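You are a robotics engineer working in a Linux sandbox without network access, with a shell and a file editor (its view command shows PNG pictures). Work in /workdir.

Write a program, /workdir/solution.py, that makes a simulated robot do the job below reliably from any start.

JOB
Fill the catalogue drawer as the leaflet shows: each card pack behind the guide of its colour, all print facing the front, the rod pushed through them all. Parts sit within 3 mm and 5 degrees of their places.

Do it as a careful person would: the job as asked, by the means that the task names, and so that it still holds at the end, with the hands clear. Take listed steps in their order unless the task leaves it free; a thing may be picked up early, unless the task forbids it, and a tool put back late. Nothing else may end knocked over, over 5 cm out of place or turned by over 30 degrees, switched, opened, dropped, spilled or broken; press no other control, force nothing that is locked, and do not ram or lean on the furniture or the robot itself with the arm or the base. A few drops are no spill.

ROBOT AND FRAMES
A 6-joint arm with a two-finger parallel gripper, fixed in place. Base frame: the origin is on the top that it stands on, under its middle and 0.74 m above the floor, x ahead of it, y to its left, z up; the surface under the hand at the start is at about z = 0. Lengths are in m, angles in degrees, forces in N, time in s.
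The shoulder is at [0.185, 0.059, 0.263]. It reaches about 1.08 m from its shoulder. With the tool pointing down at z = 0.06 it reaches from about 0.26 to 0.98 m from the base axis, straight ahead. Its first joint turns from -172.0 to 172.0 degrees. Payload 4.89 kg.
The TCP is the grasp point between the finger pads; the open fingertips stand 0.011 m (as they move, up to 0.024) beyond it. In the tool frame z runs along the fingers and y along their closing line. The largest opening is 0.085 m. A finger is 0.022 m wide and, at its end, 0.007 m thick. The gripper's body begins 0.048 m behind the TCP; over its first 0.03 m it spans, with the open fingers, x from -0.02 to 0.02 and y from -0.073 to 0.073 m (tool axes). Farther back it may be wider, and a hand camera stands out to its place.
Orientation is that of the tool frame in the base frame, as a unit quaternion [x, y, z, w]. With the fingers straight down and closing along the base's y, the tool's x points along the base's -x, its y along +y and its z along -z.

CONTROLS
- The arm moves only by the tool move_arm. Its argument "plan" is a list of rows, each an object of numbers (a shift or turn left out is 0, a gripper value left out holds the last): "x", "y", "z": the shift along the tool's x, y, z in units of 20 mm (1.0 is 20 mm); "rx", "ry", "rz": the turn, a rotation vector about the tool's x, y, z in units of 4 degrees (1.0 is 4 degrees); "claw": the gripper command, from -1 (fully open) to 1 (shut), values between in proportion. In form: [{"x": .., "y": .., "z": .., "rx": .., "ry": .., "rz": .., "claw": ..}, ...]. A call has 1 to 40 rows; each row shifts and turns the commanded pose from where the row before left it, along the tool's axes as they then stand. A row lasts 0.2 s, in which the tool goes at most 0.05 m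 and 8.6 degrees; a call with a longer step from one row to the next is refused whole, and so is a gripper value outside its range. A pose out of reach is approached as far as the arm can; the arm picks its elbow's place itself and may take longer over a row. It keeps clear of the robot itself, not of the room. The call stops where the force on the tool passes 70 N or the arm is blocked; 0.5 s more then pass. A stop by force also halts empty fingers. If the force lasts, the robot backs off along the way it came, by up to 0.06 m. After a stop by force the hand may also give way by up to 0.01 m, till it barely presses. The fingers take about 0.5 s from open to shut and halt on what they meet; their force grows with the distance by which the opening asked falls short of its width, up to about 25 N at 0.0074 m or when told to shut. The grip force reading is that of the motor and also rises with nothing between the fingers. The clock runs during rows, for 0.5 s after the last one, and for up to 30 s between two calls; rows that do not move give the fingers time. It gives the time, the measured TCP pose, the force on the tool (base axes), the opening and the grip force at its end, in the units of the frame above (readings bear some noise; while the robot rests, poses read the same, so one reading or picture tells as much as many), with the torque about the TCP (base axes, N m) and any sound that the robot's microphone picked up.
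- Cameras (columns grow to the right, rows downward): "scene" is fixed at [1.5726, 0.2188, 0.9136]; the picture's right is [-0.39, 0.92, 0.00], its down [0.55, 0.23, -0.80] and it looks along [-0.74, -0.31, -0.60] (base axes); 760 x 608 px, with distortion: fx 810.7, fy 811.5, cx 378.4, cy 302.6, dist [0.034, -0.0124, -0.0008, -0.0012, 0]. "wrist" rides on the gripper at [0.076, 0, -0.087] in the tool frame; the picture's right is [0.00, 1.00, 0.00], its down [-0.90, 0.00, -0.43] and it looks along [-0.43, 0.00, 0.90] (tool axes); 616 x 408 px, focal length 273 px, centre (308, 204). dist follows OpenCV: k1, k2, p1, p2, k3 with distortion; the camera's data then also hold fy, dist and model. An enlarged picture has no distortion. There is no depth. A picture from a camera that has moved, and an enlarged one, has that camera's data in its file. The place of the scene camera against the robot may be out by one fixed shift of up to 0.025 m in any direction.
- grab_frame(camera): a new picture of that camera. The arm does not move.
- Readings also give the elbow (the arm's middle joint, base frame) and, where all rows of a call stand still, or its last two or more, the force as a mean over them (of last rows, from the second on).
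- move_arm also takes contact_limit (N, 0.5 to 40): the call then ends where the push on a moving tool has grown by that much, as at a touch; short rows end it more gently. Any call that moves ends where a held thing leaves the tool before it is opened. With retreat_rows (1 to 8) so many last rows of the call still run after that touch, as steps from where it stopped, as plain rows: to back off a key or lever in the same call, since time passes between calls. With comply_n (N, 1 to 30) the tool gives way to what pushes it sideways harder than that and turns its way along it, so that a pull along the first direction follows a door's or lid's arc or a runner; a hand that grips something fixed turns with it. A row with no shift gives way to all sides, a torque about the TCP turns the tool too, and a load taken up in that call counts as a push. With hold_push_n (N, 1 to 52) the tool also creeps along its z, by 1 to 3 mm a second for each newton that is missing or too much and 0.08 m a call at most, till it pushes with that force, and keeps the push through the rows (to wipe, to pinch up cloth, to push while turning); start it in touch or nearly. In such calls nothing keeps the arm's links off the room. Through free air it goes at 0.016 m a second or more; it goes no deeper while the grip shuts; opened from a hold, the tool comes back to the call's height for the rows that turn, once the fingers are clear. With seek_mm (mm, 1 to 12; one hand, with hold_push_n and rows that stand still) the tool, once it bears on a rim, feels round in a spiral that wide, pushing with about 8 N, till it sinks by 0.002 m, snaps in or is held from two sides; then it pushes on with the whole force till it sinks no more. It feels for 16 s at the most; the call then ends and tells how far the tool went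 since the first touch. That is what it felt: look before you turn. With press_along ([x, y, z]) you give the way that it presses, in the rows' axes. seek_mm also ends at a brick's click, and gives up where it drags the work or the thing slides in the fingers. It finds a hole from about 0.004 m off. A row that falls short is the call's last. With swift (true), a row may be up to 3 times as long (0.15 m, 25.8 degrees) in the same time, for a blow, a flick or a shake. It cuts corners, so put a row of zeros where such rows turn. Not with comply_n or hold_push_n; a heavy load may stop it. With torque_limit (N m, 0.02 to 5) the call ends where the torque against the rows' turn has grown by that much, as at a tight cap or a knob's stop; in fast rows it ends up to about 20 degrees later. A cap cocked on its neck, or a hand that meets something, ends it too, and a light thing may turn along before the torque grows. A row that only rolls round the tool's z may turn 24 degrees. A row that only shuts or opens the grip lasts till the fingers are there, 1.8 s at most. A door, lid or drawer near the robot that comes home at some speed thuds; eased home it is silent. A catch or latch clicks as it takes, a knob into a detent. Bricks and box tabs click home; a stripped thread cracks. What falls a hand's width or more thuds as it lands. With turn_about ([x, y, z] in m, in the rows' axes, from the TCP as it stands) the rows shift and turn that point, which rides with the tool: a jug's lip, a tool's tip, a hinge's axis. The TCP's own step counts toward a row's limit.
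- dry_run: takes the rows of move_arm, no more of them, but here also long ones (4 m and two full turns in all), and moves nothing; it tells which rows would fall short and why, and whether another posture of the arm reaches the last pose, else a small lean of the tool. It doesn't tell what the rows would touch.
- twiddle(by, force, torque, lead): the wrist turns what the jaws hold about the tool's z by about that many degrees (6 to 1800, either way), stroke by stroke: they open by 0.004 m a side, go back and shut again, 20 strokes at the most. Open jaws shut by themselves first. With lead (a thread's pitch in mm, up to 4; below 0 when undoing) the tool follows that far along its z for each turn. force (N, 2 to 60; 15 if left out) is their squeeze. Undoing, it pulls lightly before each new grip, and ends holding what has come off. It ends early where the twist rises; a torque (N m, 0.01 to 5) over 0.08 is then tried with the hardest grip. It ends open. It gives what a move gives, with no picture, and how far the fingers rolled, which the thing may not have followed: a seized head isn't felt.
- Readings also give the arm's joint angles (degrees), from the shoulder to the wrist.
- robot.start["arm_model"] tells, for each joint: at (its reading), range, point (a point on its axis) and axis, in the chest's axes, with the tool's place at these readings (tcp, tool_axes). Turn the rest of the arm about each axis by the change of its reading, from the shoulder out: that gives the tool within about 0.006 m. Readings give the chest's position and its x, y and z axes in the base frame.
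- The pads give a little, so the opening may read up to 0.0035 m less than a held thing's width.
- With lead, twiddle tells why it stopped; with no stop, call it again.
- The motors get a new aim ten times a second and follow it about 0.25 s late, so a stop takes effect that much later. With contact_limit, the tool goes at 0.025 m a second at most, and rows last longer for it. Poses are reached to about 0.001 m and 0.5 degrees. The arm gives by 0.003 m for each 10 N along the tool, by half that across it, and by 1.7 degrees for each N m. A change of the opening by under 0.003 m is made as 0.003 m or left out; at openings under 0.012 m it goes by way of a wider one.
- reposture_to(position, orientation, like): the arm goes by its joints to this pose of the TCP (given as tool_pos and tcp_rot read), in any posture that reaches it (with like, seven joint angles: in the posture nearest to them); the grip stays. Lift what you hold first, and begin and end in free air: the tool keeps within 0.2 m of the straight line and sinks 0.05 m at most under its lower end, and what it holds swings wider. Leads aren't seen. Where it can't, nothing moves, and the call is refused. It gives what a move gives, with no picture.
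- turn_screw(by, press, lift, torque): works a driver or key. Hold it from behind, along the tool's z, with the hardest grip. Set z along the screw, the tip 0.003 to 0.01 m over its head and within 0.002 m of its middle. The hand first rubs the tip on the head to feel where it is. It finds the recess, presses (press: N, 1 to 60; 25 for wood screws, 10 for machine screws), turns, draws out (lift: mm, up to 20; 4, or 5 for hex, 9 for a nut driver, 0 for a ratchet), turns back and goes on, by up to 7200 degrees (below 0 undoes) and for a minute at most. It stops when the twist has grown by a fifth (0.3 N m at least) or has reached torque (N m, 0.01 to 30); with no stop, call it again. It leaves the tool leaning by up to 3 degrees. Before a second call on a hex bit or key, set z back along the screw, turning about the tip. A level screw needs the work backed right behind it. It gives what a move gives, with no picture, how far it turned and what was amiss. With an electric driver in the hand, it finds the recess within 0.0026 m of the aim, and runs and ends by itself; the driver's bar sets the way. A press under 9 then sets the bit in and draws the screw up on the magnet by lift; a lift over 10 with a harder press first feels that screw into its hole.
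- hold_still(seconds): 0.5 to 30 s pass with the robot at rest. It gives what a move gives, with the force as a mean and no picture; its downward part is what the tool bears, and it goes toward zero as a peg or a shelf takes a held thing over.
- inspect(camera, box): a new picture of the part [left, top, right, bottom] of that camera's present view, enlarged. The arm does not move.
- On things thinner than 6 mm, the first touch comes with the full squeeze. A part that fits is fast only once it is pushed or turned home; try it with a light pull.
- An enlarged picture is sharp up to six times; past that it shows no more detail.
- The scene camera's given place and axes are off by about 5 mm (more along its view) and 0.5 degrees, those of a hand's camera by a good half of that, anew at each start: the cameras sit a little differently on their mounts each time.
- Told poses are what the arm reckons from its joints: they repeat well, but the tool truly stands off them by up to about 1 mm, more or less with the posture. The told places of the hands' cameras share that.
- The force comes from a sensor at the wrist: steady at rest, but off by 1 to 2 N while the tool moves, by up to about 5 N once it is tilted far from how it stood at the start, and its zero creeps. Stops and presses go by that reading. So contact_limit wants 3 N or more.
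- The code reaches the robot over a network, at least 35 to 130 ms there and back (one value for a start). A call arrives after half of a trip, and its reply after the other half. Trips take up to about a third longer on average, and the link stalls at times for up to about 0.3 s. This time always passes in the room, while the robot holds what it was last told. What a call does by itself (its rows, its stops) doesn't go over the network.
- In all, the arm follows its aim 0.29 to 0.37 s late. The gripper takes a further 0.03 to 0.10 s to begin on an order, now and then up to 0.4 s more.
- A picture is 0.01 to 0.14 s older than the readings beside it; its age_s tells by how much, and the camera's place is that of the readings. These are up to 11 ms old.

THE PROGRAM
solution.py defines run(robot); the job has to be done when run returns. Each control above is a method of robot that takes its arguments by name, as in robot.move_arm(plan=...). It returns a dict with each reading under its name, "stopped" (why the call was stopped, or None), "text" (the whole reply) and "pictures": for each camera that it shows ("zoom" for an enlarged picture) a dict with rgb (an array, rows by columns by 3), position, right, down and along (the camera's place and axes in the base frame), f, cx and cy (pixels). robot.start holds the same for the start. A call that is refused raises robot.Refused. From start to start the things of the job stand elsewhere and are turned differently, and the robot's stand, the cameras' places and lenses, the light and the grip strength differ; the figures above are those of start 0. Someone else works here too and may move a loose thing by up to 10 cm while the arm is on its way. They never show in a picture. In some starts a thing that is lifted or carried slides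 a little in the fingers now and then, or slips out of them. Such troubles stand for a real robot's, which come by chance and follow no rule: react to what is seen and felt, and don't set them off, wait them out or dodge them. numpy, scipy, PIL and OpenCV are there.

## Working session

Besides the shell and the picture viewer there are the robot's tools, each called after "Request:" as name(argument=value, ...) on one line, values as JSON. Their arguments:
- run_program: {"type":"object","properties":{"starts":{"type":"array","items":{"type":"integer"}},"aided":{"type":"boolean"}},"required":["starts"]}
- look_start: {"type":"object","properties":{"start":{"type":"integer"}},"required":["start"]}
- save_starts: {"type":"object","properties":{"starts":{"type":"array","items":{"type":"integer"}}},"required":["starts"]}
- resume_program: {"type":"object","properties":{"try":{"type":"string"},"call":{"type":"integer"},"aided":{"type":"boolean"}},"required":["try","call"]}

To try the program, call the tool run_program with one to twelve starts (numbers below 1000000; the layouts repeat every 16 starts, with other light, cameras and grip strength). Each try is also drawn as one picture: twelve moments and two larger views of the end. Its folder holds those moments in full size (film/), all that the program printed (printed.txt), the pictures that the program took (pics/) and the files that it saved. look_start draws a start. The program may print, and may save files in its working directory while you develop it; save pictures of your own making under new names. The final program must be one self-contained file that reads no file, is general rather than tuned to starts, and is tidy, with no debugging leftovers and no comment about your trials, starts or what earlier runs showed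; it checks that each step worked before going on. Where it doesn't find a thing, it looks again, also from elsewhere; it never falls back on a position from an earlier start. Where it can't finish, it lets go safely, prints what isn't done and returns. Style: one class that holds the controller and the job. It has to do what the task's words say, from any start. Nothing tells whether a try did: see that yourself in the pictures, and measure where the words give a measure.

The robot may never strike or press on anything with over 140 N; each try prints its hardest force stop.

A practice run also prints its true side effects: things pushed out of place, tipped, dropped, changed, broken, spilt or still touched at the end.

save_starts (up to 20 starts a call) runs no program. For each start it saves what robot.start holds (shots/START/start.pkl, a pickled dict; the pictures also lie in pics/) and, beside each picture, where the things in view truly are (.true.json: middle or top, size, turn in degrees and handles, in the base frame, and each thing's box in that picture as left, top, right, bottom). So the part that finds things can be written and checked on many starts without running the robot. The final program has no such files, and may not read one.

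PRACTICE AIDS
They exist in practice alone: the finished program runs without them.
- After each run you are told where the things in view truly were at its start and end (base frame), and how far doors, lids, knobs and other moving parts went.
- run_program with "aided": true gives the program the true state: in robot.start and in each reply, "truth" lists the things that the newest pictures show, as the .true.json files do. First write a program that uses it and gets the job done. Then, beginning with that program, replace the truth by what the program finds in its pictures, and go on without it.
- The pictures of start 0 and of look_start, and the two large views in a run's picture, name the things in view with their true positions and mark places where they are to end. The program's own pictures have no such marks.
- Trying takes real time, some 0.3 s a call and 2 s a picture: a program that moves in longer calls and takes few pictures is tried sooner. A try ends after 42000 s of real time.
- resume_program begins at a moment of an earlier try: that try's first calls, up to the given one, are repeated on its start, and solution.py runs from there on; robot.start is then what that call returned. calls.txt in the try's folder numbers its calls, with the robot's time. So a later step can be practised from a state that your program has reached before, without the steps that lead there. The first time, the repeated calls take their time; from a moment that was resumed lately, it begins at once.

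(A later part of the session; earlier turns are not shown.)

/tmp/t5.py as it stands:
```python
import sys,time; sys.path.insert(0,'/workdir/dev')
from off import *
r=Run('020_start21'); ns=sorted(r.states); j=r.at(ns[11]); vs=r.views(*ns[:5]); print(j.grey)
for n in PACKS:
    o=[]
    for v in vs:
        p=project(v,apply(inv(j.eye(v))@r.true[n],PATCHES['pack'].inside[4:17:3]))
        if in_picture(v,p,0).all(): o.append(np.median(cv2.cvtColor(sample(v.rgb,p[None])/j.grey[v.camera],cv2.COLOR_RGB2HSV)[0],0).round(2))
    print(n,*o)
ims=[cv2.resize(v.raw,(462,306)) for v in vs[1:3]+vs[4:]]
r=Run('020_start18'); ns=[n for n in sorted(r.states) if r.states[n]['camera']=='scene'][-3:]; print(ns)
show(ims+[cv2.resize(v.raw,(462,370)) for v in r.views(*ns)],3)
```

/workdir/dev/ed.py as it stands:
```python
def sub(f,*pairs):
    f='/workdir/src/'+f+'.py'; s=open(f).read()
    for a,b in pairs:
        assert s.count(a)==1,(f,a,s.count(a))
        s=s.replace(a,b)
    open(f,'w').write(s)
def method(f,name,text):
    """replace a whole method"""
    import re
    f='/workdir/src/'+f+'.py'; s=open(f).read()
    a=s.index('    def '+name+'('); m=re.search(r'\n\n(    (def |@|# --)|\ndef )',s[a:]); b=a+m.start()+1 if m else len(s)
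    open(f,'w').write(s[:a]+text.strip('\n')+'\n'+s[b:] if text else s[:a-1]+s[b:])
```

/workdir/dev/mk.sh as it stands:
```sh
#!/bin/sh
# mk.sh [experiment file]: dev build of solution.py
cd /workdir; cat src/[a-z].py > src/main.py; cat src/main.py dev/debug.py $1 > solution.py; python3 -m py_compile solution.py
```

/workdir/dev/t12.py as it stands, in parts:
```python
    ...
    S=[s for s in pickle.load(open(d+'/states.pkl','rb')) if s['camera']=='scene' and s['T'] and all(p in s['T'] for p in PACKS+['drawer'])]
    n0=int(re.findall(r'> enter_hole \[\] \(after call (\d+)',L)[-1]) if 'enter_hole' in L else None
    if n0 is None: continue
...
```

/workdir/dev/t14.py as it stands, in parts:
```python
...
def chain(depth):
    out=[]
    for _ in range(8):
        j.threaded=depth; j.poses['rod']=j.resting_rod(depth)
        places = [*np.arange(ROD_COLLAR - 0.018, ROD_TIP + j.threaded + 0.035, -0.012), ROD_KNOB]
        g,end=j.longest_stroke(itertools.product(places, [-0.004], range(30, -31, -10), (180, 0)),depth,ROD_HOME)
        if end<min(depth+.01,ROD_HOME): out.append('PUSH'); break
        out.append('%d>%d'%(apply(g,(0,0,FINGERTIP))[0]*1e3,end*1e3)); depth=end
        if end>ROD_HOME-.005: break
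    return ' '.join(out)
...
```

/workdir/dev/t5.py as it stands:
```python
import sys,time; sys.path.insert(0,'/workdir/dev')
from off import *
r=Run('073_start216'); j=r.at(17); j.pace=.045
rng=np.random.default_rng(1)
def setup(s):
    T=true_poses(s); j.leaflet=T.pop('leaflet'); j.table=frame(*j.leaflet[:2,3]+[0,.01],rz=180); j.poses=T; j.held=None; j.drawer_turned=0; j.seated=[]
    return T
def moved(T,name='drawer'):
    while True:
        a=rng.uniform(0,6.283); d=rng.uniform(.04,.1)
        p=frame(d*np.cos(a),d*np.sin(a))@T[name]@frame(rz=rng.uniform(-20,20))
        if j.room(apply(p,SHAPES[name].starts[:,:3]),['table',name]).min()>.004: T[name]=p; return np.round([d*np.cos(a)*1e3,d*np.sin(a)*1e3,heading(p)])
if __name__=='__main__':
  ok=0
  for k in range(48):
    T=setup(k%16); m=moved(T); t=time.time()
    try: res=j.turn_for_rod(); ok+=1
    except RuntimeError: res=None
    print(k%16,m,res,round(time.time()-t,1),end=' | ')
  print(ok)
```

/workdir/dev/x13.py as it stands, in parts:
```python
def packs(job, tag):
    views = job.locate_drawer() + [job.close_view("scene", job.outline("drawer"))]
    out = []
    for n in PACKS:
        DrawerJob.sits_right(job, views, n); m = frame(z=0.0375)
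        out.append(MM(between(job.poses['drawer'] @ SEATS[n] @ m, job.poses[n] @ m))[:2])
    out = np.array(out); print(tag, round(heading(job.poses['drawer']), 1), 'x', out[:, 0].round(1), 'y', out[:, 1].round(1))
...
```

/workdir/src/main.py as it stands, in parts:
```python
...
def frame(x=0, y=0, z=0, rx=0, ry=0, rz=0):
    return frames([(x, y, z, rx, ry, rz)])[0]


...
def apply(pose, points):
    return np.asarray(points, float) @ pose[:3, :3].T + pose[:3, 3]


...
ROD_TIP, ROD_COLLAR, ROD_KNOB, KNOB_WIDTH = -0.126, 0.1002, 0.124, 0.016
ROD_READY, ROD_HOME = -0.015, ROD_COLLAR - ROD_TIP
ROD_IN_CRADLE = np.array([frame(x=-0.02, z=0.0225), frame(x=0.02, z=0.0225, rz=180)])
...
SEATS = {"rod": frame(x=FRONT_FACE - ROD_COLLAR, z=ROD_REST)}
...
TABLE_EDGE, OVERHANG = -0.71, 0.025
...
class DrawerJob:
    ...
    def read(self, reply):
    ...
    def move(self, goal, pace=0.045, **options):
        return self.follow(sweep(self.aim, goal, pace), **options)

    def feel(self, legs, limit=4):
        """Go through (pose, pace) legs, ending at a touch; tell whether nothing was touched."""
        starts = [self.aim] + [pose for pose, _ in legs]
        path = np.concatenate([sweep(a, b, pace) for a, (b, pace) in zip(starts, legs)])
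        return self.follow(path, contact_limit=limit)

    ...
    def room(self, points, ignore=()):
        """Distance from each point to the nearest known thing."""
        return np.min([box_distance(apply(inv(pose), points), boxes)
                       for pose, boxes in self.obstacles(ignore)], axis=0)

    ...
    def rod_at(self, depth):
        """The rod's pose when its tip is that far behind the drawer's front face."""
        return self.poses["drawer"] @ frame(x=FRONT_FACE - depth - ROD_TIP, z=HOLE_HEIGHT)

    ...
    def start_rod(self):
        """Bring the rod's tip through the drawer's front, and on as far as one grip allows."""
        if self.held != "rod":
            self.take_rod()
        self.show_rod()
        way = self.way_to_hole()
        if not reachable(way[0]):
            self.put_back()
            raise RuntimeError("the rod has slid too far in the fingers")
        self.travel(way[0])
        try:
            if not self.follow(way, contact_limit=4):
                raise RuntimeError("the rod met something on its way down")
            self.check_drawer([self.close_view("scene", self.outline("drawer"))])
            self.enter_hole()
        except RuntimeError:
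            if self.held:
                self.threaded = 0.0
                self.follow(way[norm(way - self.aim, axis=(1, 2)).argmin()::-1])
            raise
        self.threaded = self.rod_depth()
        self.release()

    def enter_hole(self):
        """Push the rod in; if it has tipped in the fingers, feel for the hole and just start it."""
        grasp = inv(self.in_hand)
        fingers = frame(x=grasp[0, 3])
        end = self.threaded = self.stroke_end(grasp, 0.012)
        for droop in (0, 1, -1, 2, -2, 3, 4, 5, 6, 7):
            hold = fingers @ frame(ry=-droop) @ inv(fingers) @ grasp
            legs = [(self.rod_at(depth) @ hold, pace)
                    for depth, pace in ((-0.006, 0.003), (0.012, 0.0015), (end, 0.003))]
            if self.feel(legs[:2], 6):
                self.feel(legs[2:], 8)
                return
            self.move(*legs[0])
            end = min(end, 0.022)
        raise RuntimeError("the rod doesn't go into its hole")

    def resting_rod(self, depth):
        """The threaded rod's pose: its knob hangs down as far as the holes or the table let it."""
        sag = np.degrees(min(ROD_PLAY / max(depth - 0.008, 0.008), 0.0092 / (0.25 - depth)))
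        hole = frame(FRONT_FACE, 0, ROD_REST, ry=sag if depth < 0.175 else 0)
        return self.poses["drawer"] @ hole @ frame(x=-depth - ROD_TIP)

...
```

```bash
cd /workdir/dev; cat t14.py; cat t12.py; cat > e89.py <<'E'
from ed import *
method('e','enter_hole','''
    def enter_hole(self):
        """Put the rod's tip in; if the rod has tipped in the fingers, feel for the hole."""
        grasp = inv(self.in_hand)
        fingers = frame(x=grasp[0, 3])
        self.threaded = ROD_STARTED
        for droop in (0, 1, -1, 2, -2, 3, 4, 5, 6, 7):
            hold = fingers @ frame(ry=-droop) @ inv(fingers) @ grasp
            legs = [(self.rod_at(depth) @ hold, pace)
                    for depth, pace in ((-0.006, 0.003), (0.012, 0.0015), (ROD_STARTED, 0.003))]
            if self.feel(legs[:2], 6):
                self.feel(legs[2:], 8)
                return
            self.move(*legs[0])
        raise RuntimeError("the rod doesn't go into its hole")
''')
sub('e',('''"""Bring the rod's tip through the drawer's front, and on as far as one grip allows."""''',
'''"""Bring the rod's tip through the drawer's front.

        It goes no farther in this hold: a rod that is held a little askew would drag the packs.
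        """'''),
('''        for _ in range(8):
            last_stroke''','''        for _ in range(10):
            last_stroke'''))
sub('a',('ROD_READY, ROD_HOME = -0.015, ROD_COLLAR - ROD_TIP','ROD_READY, ROD_STARTED, ROD_HOME = -0.015, 0.028, ROD_COLLAR - ROD_TIP'))
E
python3 e89.py; cd ..; sh dev/mk.sh
```

```text
from t5 import *
import t5, multiprocessing as mp
def chain(depth):
    out=[]
    for _ in range(8):
        j.threaded=depth; j.poses['rod']=j.resting_rod(depth)
        places = [*np.arange(ROD_COLLAR - 0.018, ROD_TIP + j.threaded + 0.035, -0.012), ROD_KNOB]
        g,end=j.longest_stroke(itertools.product(places, [-0.004], range(30, -31, -10), (180, 0)),depth,ROD_HOME)
        if end<min(depth+.01,ROD_HOME): out.append('PUSH'); break
        out.append('%d>%d'%(apply(g,(0,0,FINGERTIP))[0]*1e3,end*1e3)); depth=end
        if end>ROD_HOME-.005: break
    return ' '.join(out)
def one(k):
    t5.rng=np.random.default_rng(k); T=setup(k%16)
    if k>=16: moved(T)
    try: turn=j.turn_for_rod()
    except RuntimeError: return k,'no lane'
    pose=T['drawer']@PIVOT@frame(rz=turn)@inv(PIVOT); j.poses={**T,'drawer':pose,**{n:pose@SEATS[n] for n in PARTS}}
    g=j.rod_grasp(); end=j.stroke_end(g,.012)
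    return k,'%d: %s'%(end*1e3,chain(end)),'|| 22:',chain(.022)
if __name__=='__main__':
    with mp.Pool(os.cpu_count()) as p:
        for r in p.imap(one,range(56)): print(*r,flush=True)
from off import *
import re
for d in sorted(glob.glob('/workdir/runs/'+sys.argv[1])):
    if not os.path.exists(d+'/states.pkl') or not os.path.exists(d+'/log.txt'): continue
    L=open(d+'/log.txt').read()
    if 'HOLD rod' not in L or '> advance_rod' not in L: continue
    S=[s for s in pickle.load(open(d+'/states.pkl','rb')) if s['camera']=='scene' and s['T'] and all(p in s['T'] for p in PACKS+['drawer'])]
    n0=int(re.findall(r'> enter_hole \[\] \(after call (\d+)',L)[-1]) if 'enter_hole' in L else None
    if n0 is None: continue
    S=[s for s in S if s['n']>=n0]
    if len(S)<2: continue
    def offs(s):
        T=s['T']; D=frame(*T['drawer']['centre'][:2],rz=T['drawer']['yaw'])
        return np.array([apply(inv(D),T[p]['centre'])[0]-SEATS[p][0,3] for p in PACKS[::-1]])*1e3
    O=np.array([offs(s) for s in S]); pre=L[:L.rindex('HOLD rod')].splitlines()[-1]
    m=re.search(r'moved \[(.*?)\] ERR \[(.*?)\] yaw (\S+)',pre); mv=np.array(m.group(1).split(),float); er=np.array(m.group(2).split(),float)
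    seg=L[L.rindex('> enter_hole'):]; seg=seg[:seg.find('> release')]
    dep=226-float(re.findall(r'vs seat \[ *(\S+)',seg)[-1])
    print(d[-12:].replace('start',''),'mv z %.1f p %.2f err y %.1f z %.1f'%(mv[2],mv[4],er[1],er[2]),'tries',seg.count("limit': 6"),'d %.0f'%dep,'1st',(O[1]-O[0]).round().astype(int),'rest',(O[-1]-O[1]).round().astype(int))
```

```bash
cd /workdir/dev; python3 - <<'E'
s=open('t14.py').read()
s=s.replace("return k,'%d: %s'%(end*1e3,chain(end)),'|| 22:',chain(.022)","kn=apply(j.resting_rod(.028),[(.117,0,0)]); rod=apply(j.resting_rod(.028),[(x,0,0) for x in np.linspace(-.08,.126,30)])\n    return k,'turn',turn,'knob in from edge %.0f'%((apply(inv(j.table),kn)[0,1]-TABLE_EDGE)*1e3),'room %.0f'%(j.room(rod,['table','drawer','rod',*SEATS]).min()*1e3),chain(.028)")
open('t16.py','w').write(s)
E
time python3 t16.py
```

```text
0 turn 0 knob in from edge 441 room 31 58>117 82>181 124>226
1 turn -5 knob in from edge 423 room 33 58>156 124>226
2 turn -13 knob in from edge 381 room 33 82>111 124>184 124>220 124>226
3 turn 13 knob in from edge 616 room 35 82>180 124>226
4 turn -6 knob in from edge 415 room 41 82>141 124>220 124>226
5 turn -9 knob in from edge 373 room 36 46>144 124>226
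6 turn 0 knob in from edge 348 room 48 58>117 82>181 124>226
7 turn -4 knob in from edge 456 room 48 82>180 124>226
8 turn 2 knob in from edge 560 room 36 82>180 124>226
9 turn -11 knob in from edge 466 room 34 124>222
10 turn 0 knob in from edge 394 room 51 58>156 124>226
11 turn -5 knob in from edge 493 room 38 70>168 124>226
12 turn 14 knob in from edge 625 room 37 124>222
13 turn -10 knob in from edge 415 room 34 82>180 124>226
14 turn -4 knob in from edge 389 room 37 58>156 124>226
15 turn -15 knob in from edge 343 room 35 58>117 82>181 124>226
16 turn 0 knob in from edge 404 room 32 58>156 124>226
17 turn -1 knob in from edge 388 room 45 70>84 124>139 58>157 82>181 PUSH
18 turn -6 knob in from edge 420 room 39 82>111 82>181 124>226
19 turn 4 knob in from edge 578 room 33 82>180 124>226
20 turn 5 knob in from edge 348 room 46 70>99 124>154 82>181 124>220 124>226
21 turn 4 knob in from edge 595 room 33 124>219 124>226
22 turn 0 knob in from edge 234 room 10 70>84 124>139 58>157 82>181 PUSH
23 turn -4 knob in from edge 455 room 52 82>180 124>226
24 turn 12 knob in from edge 592 room 35 82>180 124>226
25 turn 0 knob in from edge 453 room 47 124>222
26 turn 2 knob in from edge 318 room 45 -13>84 82>142 82>181 124>220 124>226
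27 turn 16 knob in from edge 709 room -7 124>120 PUSH
28 turn -10 knob in from edge 403 room 36 46>144 124>226
29 turn 10 knob in from edge 413 room 35 82>180 124>226
30 turn 0 knob in from edge 356 room 50 34>93 58>157 124>220 124>226
31 turn -13 knob in from edge 396 room 40 82>111 82>181 124>220 124>226
32 turn -4 knob in from edge 424 room 34 82>141 124>220 124>226
33 turn 0 knob in from edge 355 room 47 82>111 124>184 124>220 124>226
34 turn 2 knob in from edge 629 room 36 82>180 124>226
35 turn 8 knob in from edge 638 room 34 70>168 124>226
36 turn -11 knob in from edge 407 room 51 82>141 124>223
37 turn 13 knob in from edge 588 room 26 82>180 124>226
38 turn 9 knob in from edge 330 room 47 70>99 124>154 82>181 124>220 124>226
39 turn 0 knob in from edge 407 room 72 82>141 124>220 124>226
40 turn 5 knob in from edge 595 room 35 82>141 124>220 124>226
41 turn -10 knob in from edge 442 room 36 70>168 124>226
42 turn -17 knob in from edge 413 room 32 70>168 124>226
43 turn -12 knob in from edge 480 room 35 82>141 124>220 124>226
44 turn -6 knob in from edge 453 room 24 82>180 PUSH
45 turn 7 knob in from edge 423 room 37 124>219 124>226
46 turn -1 knob in from edge 387 room 34 82>180 124>226
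47 turn 4 knob in from edge 566 room 41 124>222
48 turn -10 knob in from edge 322 room 58 82>111 82>181 124>220 124>226
49 turn 9 knob in from edge 650 room 22 124>186 PUSH
50 turn 0 knob in from edge 358 room 41 70>84 124>139 124>154 70>169 82>181 PUSH
51 turn 3 knob in from edge 392 room 35 58>87 124>139 82>181 124>220 PUSH
52 turn -11 knob in from edge 420 room 39 58>156 124>226
53 turn 15 knob in from edge 613 room 36 124>226
54 turn -16 knob in from edge 124 room 34 70>168 124>226
55 turn 0 knob in from edge 378 room 71 82>180 124>226
real	1m41.683s
user	3m18.078s
sys	0m0.099s
```

Request:
run_program(starts=[312,303,302,313,314,315,316,317], aided=true)

```text
start 312: the program ran to its end; ended at 727 s after 398 calls; force stops 0; side effects: none; picture: runs/089_start312/film.png
truly, at the start (base frame, m): catalogue drawer middle [0.434, -0.346, 0.044], turned -168.0 degrees; green card pack middle [0.65, -0.328, 0.038], turned -177.0 degrees; green guide board middle [0.002, -0.33, 0.053], turned -177.0 degrees; pink card pack middle [0.776, -0.162, 0.038], turned -168.0 degrees; pink guide board middle [0.16, -0.291, 0.053], turned -177.0 degrees; yellow card pack middle [0.712, -0.427, 0.038], turned -81.0 degrees; yellow guide board middle [0.163, -0.351, 0.053], turned -177.0 degrees; blue card pack middle [0.835, -0.456, 0.038], turned 167.0 degrees; blue guide board middle [0.0, -0.3, 0.053], turned -177.0 degrees; white card pack middle [0.574, -0.146, 0.038], turned 146.0 degrees; white guide board middle [0.003, -0.36, 0.053], turned -177.0 degrees; orange card pack middle [0.856, -0.263, 0.038], turned -161.0 degrees; orange guide board middle [0.161, -0.321, 0.053], turned -177.0 degrees; brass drawer rod middle [0.332,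 -0.07, 0.022], turned 168.0 degrees; rod cradle middle [0.313, -0.065, 0.013], turned 168.0 degrees
truly, at the end (base frame, m): catalogue drawer middle [0.434, -0.35, 0.044], turned -167.0 degrees; green card pack middle [0.364, -0.366, 0.044], turned -77.0 degrees; green guide board middle [0.348, -0.369, 0.054], turned -77.0 degrees; pink card pack middle [0.395, -0.359, 0.044], turned -77.0 degrees; pink guide board middle [0.38, -0.363, 0.054], turned -77.0 degrees; yellow card pack middle [0.428, -0.352, 0.044], turned -77.0 degrees; yellow guide board middle [0.412, -0.356, 0.054], turned -77.0 degrees; blue card pack middle [0.46, -0.344, 0.044], turned -76.0 degrees; blue guide board middle [0.444, -0.347, 0.054], turned -77.0 degrees; white card pack middle [0.492, -0.336, 0.044], turned -77.0 degrees; white guide board middle [0.477, -0.34, 0.054], turned -77.0 degrees; orange card pack middle [0.525, -0.328, 0.044], turned -77.0 degrees; orange guide board middle [0.508, -0.333, 0.054], turned -77.0 degrees; rod cradle middle [0.312, -0.067, 0.013], turned 168.0 degrees; leaflet middle [0.489, -0.61, 0.133], turned 178.0 degrees; slotted stand middle [0.082, -0.325, 0.011], turned -177.0 degrees
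The drawer is filled.

start 303: the program ran to its end; ended at 835 s after 459 calls; force stops 0; side effects: none; picture: runs/089_start303/film.png
truly, at the start (base frame, m): catalogue drawer middle [0.511, -0.285, 0.044], turned -180.0 degrees; green card pack middle [0.72, -0.295, 0.038], turned -178.0 degrees; green guide board middle [0.121, -0.311, 0.053], turned -175.0 degrees; pink card pack middle [0.898, -0.218, 0.038], turned 170.0 degrees; pink guide board middle [0.278, -0.269, 0.053], turned -175.0 degrees; yellow card pack middle [0.797, -0.376, 0.038], turned -33.0 degrees; yellow guide board middle [0.283, -0.328, 0.053], turned -175.0 degrees; blue card pack middle [0.842, -0.508, 0.038], turned -50.0 degrees; blue guide board middle [0.119, -0.281, 0.053], turned -175.0 degrees; white card pack middle [0.742, -0.113, 0.038], turned 142.0 degrees; white guide board middle [0.124, -0.341, 0.053], turned -175.0 degrees; orange card pack middle [0.882, -0.293, 0.038], turned 174.0 degrees; orange guide board middle [0.281, -0.298, 0.053], turned -175.0 degrees; brass drawer rod middle [0.314, -0.083, 0.022], turned -176.0 degrees; leaflet middle [0.422, -0.568, 0.133], turned 180.0 degrees; rod cradle middle [0.294, -0.084, 0.013], turned -176.0 degrees
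truly, at the end (base frame, m): catalogue drawer middle [0.505, -0.251, 0.044], turned 166.0 degrees; green card pack middle [0.435, -0.233, 0.044], turned -104.0 degrees; green guide board middle [0.419, -0.229, 0.054], turned -104.0 degrees; pink card pack middle [0.467, -0.242, 0.044], turned -104.0 degrees; pink guide board middle [0.451, -0.238, 0.054], turned -104.0 degrees; yellow card pack middle [0.499, -0.25, 0.044], turned -104.0 degrees; yellow guide board middle [0.483, -0.246, 0.054], turned -104.0 degrees; blue card pack middle [0.531, -0.256, 0.044], turned -104.0 degrees; blue guide board middle [0.515, -0.253, 0.054], turned -104.0 degrees; white card pack middle [0.563, -0.266, 0.044], turned -104.0 degrees; white guide board middle [0.547, -0.26, 0.054], turned -104.0 degrees; orange card pack middle [0.595, -0.274, 0.044], turned -104.0 degrees; orange guide board middle [0.579, -0.268, 0.054], turned -104.0 degrees; rod cradle middle [0.294, -0.084, 0.013], turned -176.0 degrees; leaflet middle [0.422, -0.568, 0.133], turned 180.0 degrees; slotted stand middle [0.201, -0.305, 0.011], turned -175.0 degrees
Trying again: the pink pack slipped out of the fingers.
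The drawer is filled.

start 302: the program ran to its end; ended at 797 s after 442 calls; force stops 0; side effects: none; picture: runs/089_start302/film.png
truly, at the start (base frame, m): catalogue drawer middle [0.426, -0.344, 0.044], turned 172.0 degrees; green card pack middle [0.676, -0.341, 0.038], turned 175.0 degrees; green guide board middle [0.032, -0.348, 0.053], turned 171.0 degrees; pink card pack middle [0.849, -0.2, 0.038], turned 146.0 degrees; pink guide board middle [0.194, -0.343, 0.053], turned 171.0 degrees; yellow card pack middle [0.691, -0.44, 0.038], turned -176.0 degrees; yellow guide board middle [0.185, -0.403, 0.053], turned 171.0 degrees; blue card pack middle [0.877, -0.459, 0.038], turned -150.0 degrees; blue guide board middle [0.036, -0.318, 0.053], turned 171.0 degrees; white card pack middle [0.693, -0.22, 0.038], turned -173.0 degrees; white guide board middle [0.027, -0.377, 0.053], turned 171.0 degrees; orange card pack middle [0.822, -0.357, 0.038], turned -163.0 degrees; orange guide board middle [0.19, -0.373, 0.053], turned 171.0 degrees; brass drawer rod middle [0.325, -0.155, 0.022], turned -163.0 degrees
truly, at the end (base frame, m): catalogue drawer middle [0.464, -0.428, 0.044], turned -169.0 degrees; green card pack middle [0.393, -0.44, 0.044], turned -79.0 degrees; green guide board middle [0.377, -0.443, 0.054], turned -80.0 degrees; pink card pack middle [0.425, -0.435, 0.044], turned -80.0 degrees; pink guide board middle [0.41, -0.438, 0.054], turned -79.0 degrees; yellow card pack middle [0.458, -0.429, 0.044], turned -80.0 degrees; yellow guide board middle [0.443, -0.432, 0.054], turned -79.0 degrees; blue card pack middle [0.491, -0.424, 0.044], turned -79.0 degrees; blue guide board middle [0.475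, -0.426, 0.054], turned -79.0 degrees; white card pack middle [0.523, -0.417, 0.044], turned -79.0 degrees; white guide board middle [0.507, -0.42, 0.054], turned -79.0 degrees; orange card pack middle [0.556, -0.41, 0.044], turned -79.0 degrees; orange guide board middle [0.54, -0.414, 0.054], turned -79.0 degrees; leaflet middle [0.58, -0.62, 0.133], turned -179.0 degrees; rod cradle middle [0.305, -0.16, 0.013], turned -163.0 degrees; slotted stand middle [0.111, -0.36, 0.011], turned 171.0 degrees
Trying again: the orange guide slipped out of the fingers.
Trying again: the blue pack met something on its way down.
The drawer is filled.

start 313: the program ran to its end; ended at 790 s after 437 calls; force stops 0; side effects: none; picture: runs/089_start313/film.png
truly, at the start (base frame, m): catalogue drawer middle [0.504, -0.377, 0.044], turned -171.0 degrees; green card pack middle [0.721, -0.361, 0.038], turned 172.0 degrees; green guide board middle [0.071, -0.43, 0.053], turned -179.0 degrees; pink card pack middle [0.795, -0.24, 0.038], turned 80.0 degrees; pink guide board middle [0.23, -0.397, 0.053], turned -179.0 degrees; yellow card pack middle [0.736, -0.444, 0.038], turned -176.0 degrees; yellow guide board middle [0.232, -0.457, 0.053], turned -179.0 degrees; blue card pack middle [0.886, -0.491, 0.038], turned -145.0 degrees; blue guide board middle [0.071, -0.4, 0.053], turned -179.0 degrees; white card pack middle [0.656, -0.156, 0.038], turned 66.0 degrees; white guide board middle [0.072, -0.46, 0.053], turned -179.0 degrees; orange card pack middle [0.902, -0.301, 0.038], turned -175.0 degrees; orange guide board middle [0.231, -0.427, 0.053], turned -179.0 degrees; brass drawer rod middle [0.318, -0.146, 0.022], turned -168.0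 degrees; rod cradle middle [0.299, -0.15, 0.013], turned -168.0 degrees; slotted stand middle [0.151, -0.428, 0.011], turned -179.0 degrees
truly, at the end (base frame, m): catalogue drawer middle [0.495, -0.351, 0.044], turned 178.0 degrees; green card pack middle [0.424, -0.348, 0.044], turned -92.0 degrees; green guide board middle [0.408, -0.347, 0.054], turned -92.0 degrees; pink card pack middle [0.456, -0.35, 0.044], turned -92.0 degrees; pink guide board middle [0.44, -0.35, 0.054], turned -92.0 degrees; yellow card pack middle [0.489, -0.35, 0.044], turned -92.0 degrees; yellow guide board middle [0.473, -0.351, 0.054], turned -92.0 degrees; blue card pack middle [0.522, -0.352, 0.044], turned -92.0 degrees; blue guide board middle [0.506, -0.351, 0.054], turned -92.0 degrees; white card pack middle [0.554, -0.353, 0.044], turned -92.0 degrees; white guide board middle [0.539, -0.353, 0.054], turned -92.0 degrees; orange card pack middle [0.588, -0.354, 0.044], turned -92.0 degrees; orange guide board middle [0.572, -0.354, 0.054], turned -92.0 degrees; rod cradle middle [0.299, -0.15, 0.013], turned -168.0 degrees; leaflet middle [0.55, -0.618, 0.133], turned 179.0 degrees; slotted stand middle [0.151, -0.428, 0.011], turned -179.0 degrees
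Trying again: the pink pack met something on its way down.
Trying again: the pink pack met something on its way down.
The drawer is filled.

start 314: the program ran to its end; ended at 676 s after 384 calls; force stops 0; side effects: none; picture: runs/089_start314/film.png
truly, at the start (base frame, m): catalogue drawer middle [0.447, -0.366, 0.044], turned 159.0 degrees; green card pack middle [0.674, -0.348, 0.038], turned 177.0 degrees; green guide board middle [0.024, -0.471, 0.053], turned -156.0 degrees; pink card pack middle [0.834, -0.147, 0.038], turned -178.0 degrees; pink guide board middle [0.158, -0.378, 0.053], turned -156.0 degrees; yellow card pack middle [0.681, -0.433, 0.038], turned -40.0 degrees; yellow guide board middle [0.182, -0.433, 0.053], turned -156.0 degrees; blue card pack middle [0.82, -0.531, 0.038], turned -164.0 degrees; blue guide board middle [0.012, -0.443, 0.053], turned -156.0 degrees; white card pack middle [0.649, -0.185, 0.038], turned 159.0 degrees; white guide board middle [0.036, -0.498, 0.053], turned -156.0 degrees; orange card pack middle [0.819, -0.442, 0.038], turned -156.0 degrees; orange guide board middle [0.17, -0.405, 0.053], turned -156.0 degrees; brass drawer rod middle [0.3, -0.128, 0.022], turned 162.0 degrees; rod cradle middle [0.281, -0.121, 0.013], turned 162.0 degrees
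truly, at the end (base frame, m): catalogue drawer middle [0.447, -0.366, 0.044], turned 159.0 degrees; green card pack middle [0.381, -0.34, 0.044], turned -111.0 degrees; green guide board middle [0.365, -0.335, 0.054], turned -111.0 degrees; pink card pack middle [0.411, -0.351, 0.044], turned -111.0 degrees; pink guide board middle [0.395, -0.347, 0.054], turned -111.0 degrees; yellow card pack middle [0.441, -0.364, 0.044], turned -111.0 degrees; yellow guide board middle [0.426, -0.358, 0.054], turned -111.0 degrees; blue card pack middle [0.472, -0.377, 0.044], turned -111.0 degrees; blue guide board middle [0.458, -0.369, 0.054], turned -111.0 degrees; white card pack middle [0.503, -0.387, 0.044], turned -111.0 degrees; white guide board middle [0.488, -0.381, 0.054], turned -111.0 degrees; orange card pack middle [0.534, -0.4, 0.044], turned -111.0 degrees; orange guide board middle [0.518, -0.394, 0.054], turned -111.0 degrees; leaflet middle [0.525, -0.598, 0.133], turned 180.0 degrees; rod cradle middle [0.28, -0.122, 0.013], turned 161.0 degrees
The drawer is filled.

start 315: the program ran to its end; ended at 768 s after 416 calls; force stops 0; side effects: none; picture: runs/089_start315/film.png
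truly, at the start (base frame, m): catalogue drawer middle [0.436, -0.365, 0.044], turned -179.0 degrees; green card pack middle [0.661, -0.366, 0.038], turned 175.0 degrees; green guide board middle [0.031, -0.438, 0.053], turned -177.0 degrees; pink card pack middle [0.811, -0.204, 0.038], turned -154.0 degrees; pink guide board middle [0.189, -0.399, 0.053], turned -177.0 degrees; yellow card pack middle [0.641, -0.413, 0.038], turned -180.0 degrees; yellow guide board middle [0.193, -0.459, 0.053], turned -177.0 degrees; blue card pack middle [0.831, -0.478, 0.038], turned 165.0 degrees; blue guide board middle [0.03, -0.408, 0.053], turned -177.0 degrees; white card pack middle [0.553, -0.175, 0.038], turned 82.0 degrees; white guide board middle [0.033, -0.468, 0.053], turned -177.0 degrees; orange card pack middle [0.849, -0.335, 0.038], turned 32.0 degrees; orange guide board middle [0.191, -0.429, 0.053], turned -177.0 degrees; brass drawer rod middle [0.269, -0.227, 0.022], turned 173.0 degrees; leaflet middle [0.535, -0.58, 0.133], turned -178.0 degrees; rod cradle middle [0.249, -0.224, 0.013], turned 173.0 degrees
truly, at the end (base frame, m): catalogue drawer middle [0.434, -0.355, 0.044], turned 177.0 degrees; green card pack middle [0.363, -0.35, 0.044], turned -94.0 degrees; green guide board middle [0.345, -0.349, 0.054], turned -93.0 degrees; pink card pack middle [0.395, -0.352, 0.044], turned -93.0 degrees; pink guide board middle [0.378, -0.352, 0.054], turned -93.0 degrees; yellow card pack middle [0.427, -0.355, 0.044], turned -93.0 degrees; yellow guide board middle [0.411, -0.352, 0.054], turned -93.0 degrees; blue card pack middle [0.46, -0.356, 0.044], turned -93.0 degrees; blue guide board middle [0.444, -0.356, 0.054], turned -93.0 degrees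; white card pack middle [0.493, -0.358, 0.044], turned -93.0 degrees; white guide board middle [0.477, -0.357, 0.054], turned -93.0 degrees; orange card pack middle [0.526, -0.36, 0.044], turned -93.0 degrees; orange guide board middle [0.51, -0.359, 0.054], turned -93.0 degrees; rod cradle middle [0.249, -0.224, 0.013], turned 173.0 degrees; leaflet middle [0.535, -0.58, 0.133], turned -178.0 degrees; slotted stand middle [0.111, -0.433, 0.011], turned -177.0 degrees
The drawer is filled.

start 316: the program ran to its end; ended at 799 s after 448 calls; force stops 0; side effects: none; picture: runs/089_start316/film.png
truly, at the start (base frame, m): catalogue drawer middle [0.464, -0.369, 0.044], turned -178.0 degrees; green card pack middle [0.669, -0.331, 0.038], turned 179.0 degrees; green guide board middle [0.054, -0.414, 0.053], turned -168.0 degrees; pink card pack middle [0.873, -0.219, 0.038], turned -163.0 degrees; pink guide board middle [0.204, -0.352, 0.053], turned -168.0 degrees; yellow card pack middle [0.715, -0.415, 0.038], turned 137.0 degrees; yellow guide board middle [0.217, -0.411, 0.053], turned -168.0 degrees; blue card pack middle [0.886, -0.443, 0.038], turned -154.0 degrees; blue guide board middle [0.048, -0.385, 0.053], turned -168.0 degrees; white card pack middle [0.617, -0.167, 0.038], turned 16.0 degrees; white guide board middle [0.06, -0.443, 0.053], turned -168.0 degrees; orange card pack middle [0.819, -0.299, 0.038], turned -16.0 degrees; orange guide board middle [0.21, -0.382, 0.053], turned -168.0 degrees; brass drawer rod middle [0.272, -0.094, 0.022], turned 147.0 degrees; leaflet middle [0.523, -0.603, 0.133], turned -180.0 degrees; slotted stand middle [0.132, -0.398, 0.011], turned -168.0 degrees
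truly, at the end (base frame, m): catalogue drawer middle [0.46, -0.402, 0.044], turned -166.0 degrees; green card pack middle [0.394, -0.418, 0.044], turned -76.0 degrees; green guide board middle [0.374, -0.424, 0.054], turned -76.0 degrees; pink card pack middle [0.423, -0.413, 0.044], turned -76.0 degrees; pink guide board middle [0.407, -0.417, 0.054], turned -76.0 degrees; yellow card pack middle [0.455, -0.403, 0.044], turned -75.0 degrees; yellow guide board middle [0.439, -0.409, 0.054], turned -76.0 degrees; blue card pack middle [0.487, -0.396, 0.044], turned -76.0 degrees; blue guide board middle [0.471, -0.399, 0.054], turned -76.0 degrees; white card pack middle [0.519, -0.387, 0.044], turned -75.0 degrees; white guide board middle [0.503, -0.39, 0.054], turned -76.0 degrees; orange card pack middle [0.55, -0.379, 0.044], turned -75.0 degrees; orange guide board middle [0.535, -0.384, 0.054], turned -75.0 degrees; leaflet middle [0.523, -0.603, 0.133], turned -180.0 degrees; slotted stand middle [0.132, -0.398, 0.011], turned -168.0 degrees; rod cradle middle [0.255, -0.082, 0.013], turned 147.0 degrees
Trying again: the white guide slipped out of the fingers.
The drawer is filled.

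start 317: the program ran to its end; ended at 798 s after 447 calls; force stops 0; side effects: none; picture: runs/089_start317/film.png
truly, at the start (base frame, m): catalogue drawer middle [0.517, -0.359, 0.044], turned 175.0 degrees; green card pack middle [0.721, -0.367, 0.038], turned -172.0 degrees; green guide board middle [0.104, -0.393, 0.053], turned -175.0 degrees; pink card pack middle [0.834, -0.161, 0.038], turned -43.0 degrees; pink guide board middle [0.261, -0.349, 0.053], turned -175.0 degrees; yellow card pack middle [0.731, -0.42, 0.038], turned -177.0 degrees; yellow guide board middle [0.266, -0.409, 0.053], turned -175.0 degrees; blue card pack middle [0.884, -0.448, 0.038], turned 173.0 degrees; blue guide board middle [0.101, -0.363, 0.053], turned -175.0 degrees; white card pack middle [0.661, -0.153, 0.038], turned -173.0 degrees; white guide board middle [0.106, -0.423, 0.053], turned -175.0 degrees; orange card pack middle [0.915, -0.304, 0.038], turned -162.0 degrees; orange guide board middle [0.263, -0.379, 0.053], turned -175.0 degrees; brass drawer rod middle [0.317, -0.155, 0.022], turned -147.0 degrees; rod cradle middle [0.3, -0.166, 0.013], turned -147.0 degrees; leaflet middle [0.49, -0.58, 0.133], turned 178.0 degrees
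truly, at the end (base frame, m): catalogue drawer middle [0.513, -0.337, 0.044], turned 166.0 degrees; green card pack middle [0.444, -0.318, 0.044], turned -104.0 degrees; green guide board middle [0.427, -0.315, 0.054], turned -104.0 degrees; pink card pack middle [0.475, -0.327, 0.044], turned -105.0 degrees; pink guide board middle [0.459, -0.323, 0.054], turned -104.0 degrees; yellow card pack middle [0.507, -0.335, 0.044], turned -104.0 degrees; yellow guide board middle [0.491, -0.332, 0.054], turned -104.0 degrees; blue card pack middle [0.539, -0.344, 0.044], turned -104.0 degrees; blue guide board middle [0.523, -0.339, 0.054], turned -104.0 degrees; white card pack middle [0.572, -0.351, 0.044], turned -104.0 degrees; white guide board middle [0.555, -0.347, 0.054], turned -104.0 degrees; orange card pack middle [0.604, -0.36, 0.044], turned -104.0 degrees; orange guide board middle [0.587, -0.356, 0.054], turned -104.0 degrees; leaflet middle [0.49, -0.58, 0.133], turned 178.0 degrees; rod cradle middle [0.3, -0.166, 0.013], turned -147.0 degrees; slotted stand middle [0.184, -0.386, 0.011], turned -175.0 degrees
Trying again: the yellow guide slipped out of the fingers.
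The drawer is filled.
```

```bash
cd /workdir; grep WORST runs/089_*/log.txt; cd dev; python3 t12.py '089_*'; cd ..; grep TRUE runs/089_start316/log.txt; sed -n '/> enter_hole/,$p' runs/089_start316/log.txt | grep -v 'back ink' | cut -c1-190 | head -90
```

```text
runs/089_start302/log.txt:WORST green guide [-1.15  0.22 -0.5  -0.53] yaw 0.53
runs/089_start303/log.txt:WORST white guide [-1.25 -0.56 -0.5  -0.23] yaw 0.23
runs/089_start312/log.txt:WORST green guide [-1.23  0.43 -0.5  -0.26] yaw 0.74
runs/089_start313/log.txt:WORST green guide [-0.9   1.41 -0.5   0.04] yaw 0.04
runs/089_start314/log.txt:WORST blue guide [-1.12  0.85 -0.5  -0.08] yaw 0.08
runs/089_start315/log.txt:WORST yellow guide [-1.8  -0.63 -0.5  -0.01] yaw 1.01
runs/089_start316/log.txt:WORST green pack [-1.08  4.1   0.   -0.54] yaw 0.54
runs/089_start317/log.txt:WORST green pack [-1.35  0.44  0.    0.32] yaw 0.68
089_302 mv z 0.4 p -0.21 err y 0.3 z 0.9 tries 1 d 29 1st [0 0 0 0 0 0] rest [ 0  0  0  0  0 -1]
089_303 mv z -0.5 p 0.13 err y -0.3 z 0.4 tries 1 d 28 1st [0 0 0 0 0 0] rest [0 0 0 0 0 0]
089_312 mv z 1.3 p 0.57 err y 0.6 z 1.9 tries 1 d 28 1st [0 0 0 0 0 0] rest [0 0 0 0 0 0]
089_313 mv z 0.2 p 0.06 err y 0.6 z 0.5 tries 1 d 28 1st [0 0 0 0 0 0] rest [0 0 0 0 0 0]
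089_314 mv z 1.3 p 0.02 err y 0.1 z 0.5 tries 1 d 28 1st [0 0 0 0 0 0] rest [0 0 0 0 0 0]
089_315 mv z 0.4 p 0.26 err y -0.8 z 1.2 tries 1 d 28 1st [0 0 0 0 0 0] rest [0 0 0 0 0 0]
089_316 mv z 0.3 p 0.05 err y 0.2 z 0.5 tries 1 d 27 1st [0 0 0 0 0 0] rest [-1  0  0  0  0  0]
089_317 mv z 0.4 p -0.36 err y -0.6 z 1.0 tries 1 d 29 1st [0 0 0 0 0 0] rest [0 0 0 0 0 0]
TRUE rod [-0.54  0.64 -0.3  -0.54]
TRUE orange pack [ 0.33 -0.11  0.    0.46]
TRUE white pack [0.29 0.88 0.   0.46]
TRUE blue pack [ 0.97  0.64  0.   -0.54]
TRUE yellow pack [-0.29  0.91  0.    0.46]
TRUE pink pack [ 1.36  0.42  0.   -0.54]
TRUE green pack [-1.08  4.1   0.   -0.54]
TRUE orange guide [ 1.41  0.62 -0.5   0.46]
TRUE white guide [-0.82  1.14 -0.5  -0.54]
TRUE blue guide [-0.14  0.9  -0.5  -0.54]
TRUE yellow guide [ 1.5   0.42 -0.5  -0.54]
TRUE pink guide [ 1.21  0.43 -0.5  -0.54]
TRUE green guide [-0.3  -0.27 -0.5  -0.54]
> enter_hole [] (after call 406)
  #407 t=719 move 17 {'contact_limit': 6} p=[ 219.1 -464.7   34.8] w=4.4 F=[-1.0, 1.2, -1.2] M=[-0.14, -0.12, 0.07]   
    feel True vs seat [214.11  -0.29   1.38   0.17   0.02   0.05]
  #408 t=721 move 7 {'contact_limit': 8} p=[ 234.3 -461.2   34.7] w=4.4 F=[-0.9, 1.1, -1.2] M=[-0.13, -0.11, 0.08]   
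    feel True vs seat [198.52   0.06   1.28   0.15   0.02   0.16]
> release [] (after call 408)
  #409 t=723 move 1  p=[ 234.3 -461.3   34.6] w=8.1 F=[-0.6, 0.8, -0.2] M=[-0.12, -0.06, 0.05]   
  #410 t=724 move 5  p=[ 234.9 -460.7   59.8] w=8.1 F=[-0.2, 1.2, -0.7] M=[-0.14, 0.01, 0.03]   
  #411 t=727 move 9  p=[ 234.9 -460.6  200.1] w=8.1 F=[-0.6, 0.5, -0.6] M=[-0.05, -0.01, 0.02]   
> gauge_rod [] (after call 411)
  #412 t=730 move 10  p=[ 238.1 -454.   168.3] w=8.1 F=[-0.5, 0.5, -0.1] M=[-0.08, -0.07, -0.02]   
  #414 t=733 move 13  p=[ 238.5 -464.6  168.1] w=8.1 F=[-0.3, 0.7, 0.0] M=[-0.08, -0.04, -0.01]   
measure0 drawer pics [416] match 0.92 moved [ 0.    0.   -0.03 -0.   -0.    0.  ] ERR [ 0.9 -0.4 -0. ] yaw 0.4 tilt 0 cpu 0.0
measure drawer pics [416] match 0.92 moved [ 0.   -0.   -0.03 -0.   -0.    0.  ] ERR [ 0.9 -0.4 -0. ] yaw 0.4 tilt 0 cpu 0.1
measure0 rod pics [413, 415] match 0.75 moved [-0.35  0.04  0.21 -0.    0.2  -0.04] ERR [ 0.4 -0.3  0.4] yaw 0.4 tilt 12 cpu 0.0
measure rod pics [413, 415] match 0.75 moved [-0.8   0.11  0.08  0.    0.22 -0.07] ERR [ 0.8 -0.3  0.3] yaw 0.4 tilt 12 cpu 0.1
> advance_rod [] (after call 416)
  #417 t=736 move 1  p=[ 238.5 -464.6  168.1] w=24.8 F=[-0.2, 0.7, 0.2] M=[-0.07, -0.02, 0.0]   
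  #418 t=742 move 30  p=[ 138.9 -485.3   67.9] w=24.8 F=[-0.2, 0.7, 0.3] M=[-0.1, -0.05, -0.01]   
CLOSE rod [124.   0.  -4.] along [ 0.  0. -1.] dir -1.0
  #419 t=745 move 8 {'contact_limit': 4} p=[ 138.3 -485.3   27.3] w=24.8 F=[-0.4, 0.8, 0.5] M=[-0.1, -0.07, 0.0]   
  #420 t=746 move 1  p=[ 138.3 -485.3   27.4] w=15.5 F=[-0.7, 0.8, 0.5] M=[-0.12, -0.09, 0.0]   
  #421 t=755 move 40 {'contact_limit': 5} p=[ 237.7 -459.6   37.5] w=15.5 F=[-0.6, 0.6, -1.0] M=[-0.09, -0.07, 0.01]   
  #422 t=763 move 39 {'contact_limit': 5} p=[ 329.3 -436.    37.8] w=15.5 F=[-0.3, 0.3, -0.8] M=[-0.06, -0.04, -0.01]   
    feel True vs seat [ 1.76 -0.09  1.02  0.02  0.11 -0.07]
> release [] (after call 422)
  #423 t=764 move 1  p=[ 330.  -436.4   37.7] w=19.6 F=[-0.5, 0.4, -0.3] M=[-0.06, -0.11, -0.01]   
  #424 t=766 move 5  p=[ 329.4 -435.6   62.3] w=19.6 F=[-0.1, 0.8, -0.5] M=[-0.08, -0.03, -0.03]   
  #425 t=768 move 8  p=[ 329.7 -436.4  200.2] w=19.6 F=[-0.2, 0.7, -0.5] M=[-0.11, -0.05, -0.06]   
< advance_rod False
> gauge_rod [] (after call 425)
  #426 t=770 move 5  p=[ 222.1 -443.1  174.8] w=19.6 F=[0.6, 0.6, 0.0] M=[-0.09, 0.06, -0.02]   
  #428 t=773 move 9  p=[ 231.3 -484.5  175. ] w=19.6 F=[-0.2, 1.1, 0.1] M=[-0.15, -0.04, -0.02]   
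measure0 drawer pics [430] match 0.92 moved [ 0.    0.   -0.03 -0.   -0.   -0.  ] ERR [ 0.9 -0.4 -0. ] yaw 0.4 tilt 0 cpu 0.0
measure drawer pics [430] match 0.92 moved [ 0.    0.   -0.03 -0.   -0.   -0.  ] ERR [ 0.9 -0.4 -0. ] yaw 0.4 tilt 0 cpu 0.1
measure0 rod pics [427, 429] match 0.77 moved [ 0.1  -0.98  0.15  0.   -0.09  0.49] ERR [-0.9  0.6  0.4] yaw 0.9 tilt 15 cpu 0.0
measure rod pics [427, 429] match 0.82 moved [-0.66 -0.82  0.31 -0.   -0.31  0.38] ERR [-0.1  0.6  0.6] yaw 0.8 tilt 15 cpu 0.0
> advance_rod [] (after call 430)
  #431 t=774 move 1  p=[ 231.3 -484.4  175.1] w=24.8 F=[-0.3, 0.9, -0.1] M=[-0.12, -0.05, -0.02]   
  #432 t=776 move 6  p=[ 325.8 -437.1   76.4] w=24.8 F=[-0.1, 0.2, 0.3] M=[-0.08, -0.05, 0.03]   
CLOSE rod [124.   0.  -4.] along [-0.17  0.   -0.98] dir -1.0
  #433 t=778 move 7 {'contact_limit': 4} p=[ 326.4 -437.1   36.7] w=24.8 F=[0.0, 0.3, 0.3] M=[-0.06, -0.04, -0.01]   
  #434 t=780 move 1  p=[ 326.4 -437.1   36.8] w=15.5 F=[0.0, 0.2, 0.5] M=[-0.06, -0.01, -0.01]   
  #435 t=782 move 9 {'contact_limit': 5} p=[ 327.6 -437.1   37.2] w=15.5 F=[-0.9, 0.1, 0.2] M=[-0.06, -0.02, -0.03] stopped in row 8: the force on the tool changed by as much as was asked; t
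    feel False vs seat [-0.34  0.13  0.42 -0.1  -0.03  0.09]
> release [] (after call 435)
  #436 t=783 move 1  p=[ 327.6 -437.1   37.1] w=20.0 F=[-0.5, 0.3, 0.1] M=[-0.06, -0.09, -0.03]   
  #437 t=785 move 5  p=[ 327.4 -436.7   62.7] w=20.0 F=[-0.1, 0.6, -0.7] M=[-0.08, -0.08, -0.04]   
  #438 t=787 move 8  p=[ 327.2 -436.8  200.8] w=20.0 F=[0.0, 0.9, 0.0] M=[-0.13, -0.02, -0.04]   
< advance_rod True
> gauge_rod [] (after call 438)
  #439 t=789 move 7  p=[ 221.4 -443.1  175.2] w=20.0 F=[-0.1, 0.5, -0.1] M=[-0.05, -0.04, -0.02]   
  #441 t=792 move 9  p=[ 231.9 -484.3  175.4] w=20.0 F=[-0.5, 0.8, -0.5] M=[-0.12, -0.08, 0.0]   
measure0 drawer pics [443] match 0.92 moved [-0.01  0.   -0.03 -0.   -0.    0.  ] ERR [ 0.9 -0.4 -0. ] yaw 0.4 tilt 0 cpu 0.0
measure drawer pics [443] match 0.92 moved [-0.01  0.   -0.03 -0.   -0.    0.  ] ERR [ 0.9 -0.4 -0. ] yaw 0.4 tilt 0 cpu 0.2
measure0 rod pics [440, 442] match 0.82 moved [-0.31  0.06  0.14  0.    0.05  0.02] ERR [0.5 0.2 0.4] yaw 0.5 tilt 15 cpu 0.0
measure rod pics [440, 442] match 0.81 moved [-0.24 -0.24  0.24 -0.   -0.06  0.22] ERR [0.4 0.4 0.5] yaw 0.7 tilt 15 cpu 0.0
> check_all [] (after call 443)
> locate_drawer [] (after call 443)
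  #444 t=794 move 6  p=[ 435.5 -461.6  217.4] w=20.0 F=[-0.8, 0.5, -0.3] M=[-0.11, -0.13, -0.04]   
  #446 t=798 move 17  p=[ 411.8 -364.5  217.2] w=20.0 F=[-0.4, 0.6, 0.1] M=[-0.1, -0.09, -0.01]   
measure0 drawer pics [445, 447] match 0.87 moved [-0.11  0.05  0.41 -0.03  0.02  0.1 ] ERR [ 1.  -0.4  0.4] yaw 0.5 tilt 0 cpu 0.0
measure drawer pics [445, 447] match 0.87 moved [-0.13  0.09  0.42 -0.01  0.03  0.08] ERR [ 1.  -0.4  0.4] yaw 0.5 tilt 0 cpu 0.2
measure drawer pics [445, 447] match 0.87 moved [16.37  0.09  0.43 -0.02  0.03  0.08] ERR [ 1.  -0.4  0.4] yaw 0.5 tilt 0 cpu 0.2
measure drawer pics [445, 447] match 0.56 moved [17.02  0.18  0.93  0.02  0.07  0.03] ERR [16.4  3.4  0.9] yaw 0.5 tilt 0 cpu 0.2
measure drawer pics [445, 447] match 0.87 moved [-16.61   0.1    0.42  -0.01   0.03   0.08] ERR [ 1.  -0.5  0.4] yaw 0.5 tilt 0 cpu 0.2
measure0 orange pack pics [445, 447, 448] match 0.96 moved [ 0.04 -0.03 -0.35  0.22 -0.06  0.01] ERR [ 0.9 -0.1  0.1] yaw -0.4 tilt 0 cpu 0.0
measure orange pack pics [445, 447, 448] match 0.96 moved [ 0.03 -0.02 -0.35  0.23 -0.06  0.01] ERR [ 0.9 -0.1  0.1] yaw -0.4 tilt 0 cpu 0.1
SITS orange pack True [ 0.   -0.17 -0.35  0.22 -0.06  0.01]
measure0 orange guide pics [445, 447, 448] match 0.88 moved [ 0.32  0.48 -0.07  0.54  0.18 -0.06] ERR [0.2 0.3 0.9] yaw -0.5 tilt 0 cpu 0.0
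measure orange guide pics [445, 447, 448] match 0.88 moved [ 0.52  0.06 -0.09  0.25  0.22 -0.09] ERR [0.1 0.1 0.8] yaw -0.5 tilt 0 cpu 0.1
SITS orange guide True [ 0.48  0.03 -0.07  0.54  0.18 -0.06]
measure0 white pack pics [445, 447, 448] match 0.94 moved [ 0.14 -0.   -0.23  0.02 -0.03  0.23] ERR [ 0.1 -0.5  0.2] yaw -0.2 tilt 0 cpu 0.0
measure white pack pics [445, 447, 448] match 0.94 moved [ 0.13  0.02 -0.23  0.03 -0.04  0.24] ERR [ 0.1 -0.5  0.2] yaw -0.2 tilt 0 cpu 0.1
SITS white pack True [ 0.12 -0.01 -0.23  0.02 -0.03  0.23]
measure0 white guide pics [445, 447, 448] match 0.90 moved [-0.93  0.65  0.08  0.37 -0.07 -0.07] ERR [ 0.2 -0.5  1. ] yaw 0.5 tilt 0 cpu 0.0
measure white guide pics [445, 447, 448] match 0.90 moved [-1.01  0.61  0.07  0.34 -0.08 -0.07] ERR [ 0.2 -0.4  1. ] yaw 0.5 tilt 0 cpu 0.1
SITS white guide True [-0.99  0.34  0.08  0.37 -0.07 -0.07]
measure0 blue pack pics [445, 447, 448] match 0.91 moved [ 0.53  0.3  -0.33  0.36 -0.07 -0.27] ERR [ 0.3 -0.1  0.1] yaw 0.3 tilt 0 cpu 0.0
measure blue pack pics [445, 447, 448] match 0.91 moved [ 0.53 -0.46 -0.36 -0.23 -0.04 -0.32] ERR [-0.  -0.2  0.1] yaw 0.2 tilt 0 cpu 0.1
SITS blue pack True [ 0.48  0.07 -0.33  0.36 -0.07 -0.27]
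measure0 blue guide pics [445, 447, 448] match 0.85 moved [-0.47 -0.18 -0.01 -0.24 -0.29 -0.07] ERR [ 0.  -0.1  0.9] yaw 0.5 tilt 0 cpu 0.0
measure blue guide pics [445, 447, 448] match 0.92 moved [-1.13  1.01 -3.51  0.49  0.05 -0.21] ERR [ 0.5  0.4 -2.6] yaw 0.3 tilt 0 cpu 0.1
SITS blue guide True [-1.09  0.61 -3.51  0.49  0.05 -0.21]
measure0 yellow pack pics [445, 447, 448] match 0.88 moved [-0.59 -0.74 -0.25 -0.55 -0.    0.29] ERR [-0.3 -0.5  0.2] yaw -0.2 tilt 0 cpu 0.0
measure yellow pack pics [445, 447, 448] match 0.87 moved [-0.57 -0.75 -0.25 -0.56 -0.02  0.33] ERR [-0.3 -0.5  0.2] yaw -0.1 tilt 0 cpu 0.1
SITS yellow pack True [-0.59 -0.38 -0.25 -0.55 -0.    0.29]
measure0 yellow guide pics [445, 447, 448] match 0.91 moved [ 0.82  0.07 -0.43  0.6  -0.05  0.09] ERR [0.  0.1 0.5] yaw 0.6 tilt 0 cpu 0.0
measure yellow guide pics [445, 447, 448] match 0.91 moved [ 0.94 -0.4  -0.44  0.27 -0.08  0.05] ERR [-0.2 -0.1  0.5] yaw 0.6 tilt 0 cpu 0.1
SITS yellow guide True [ 0.78 -0.43 -0.43  0.6  -0.05  0.09]
```

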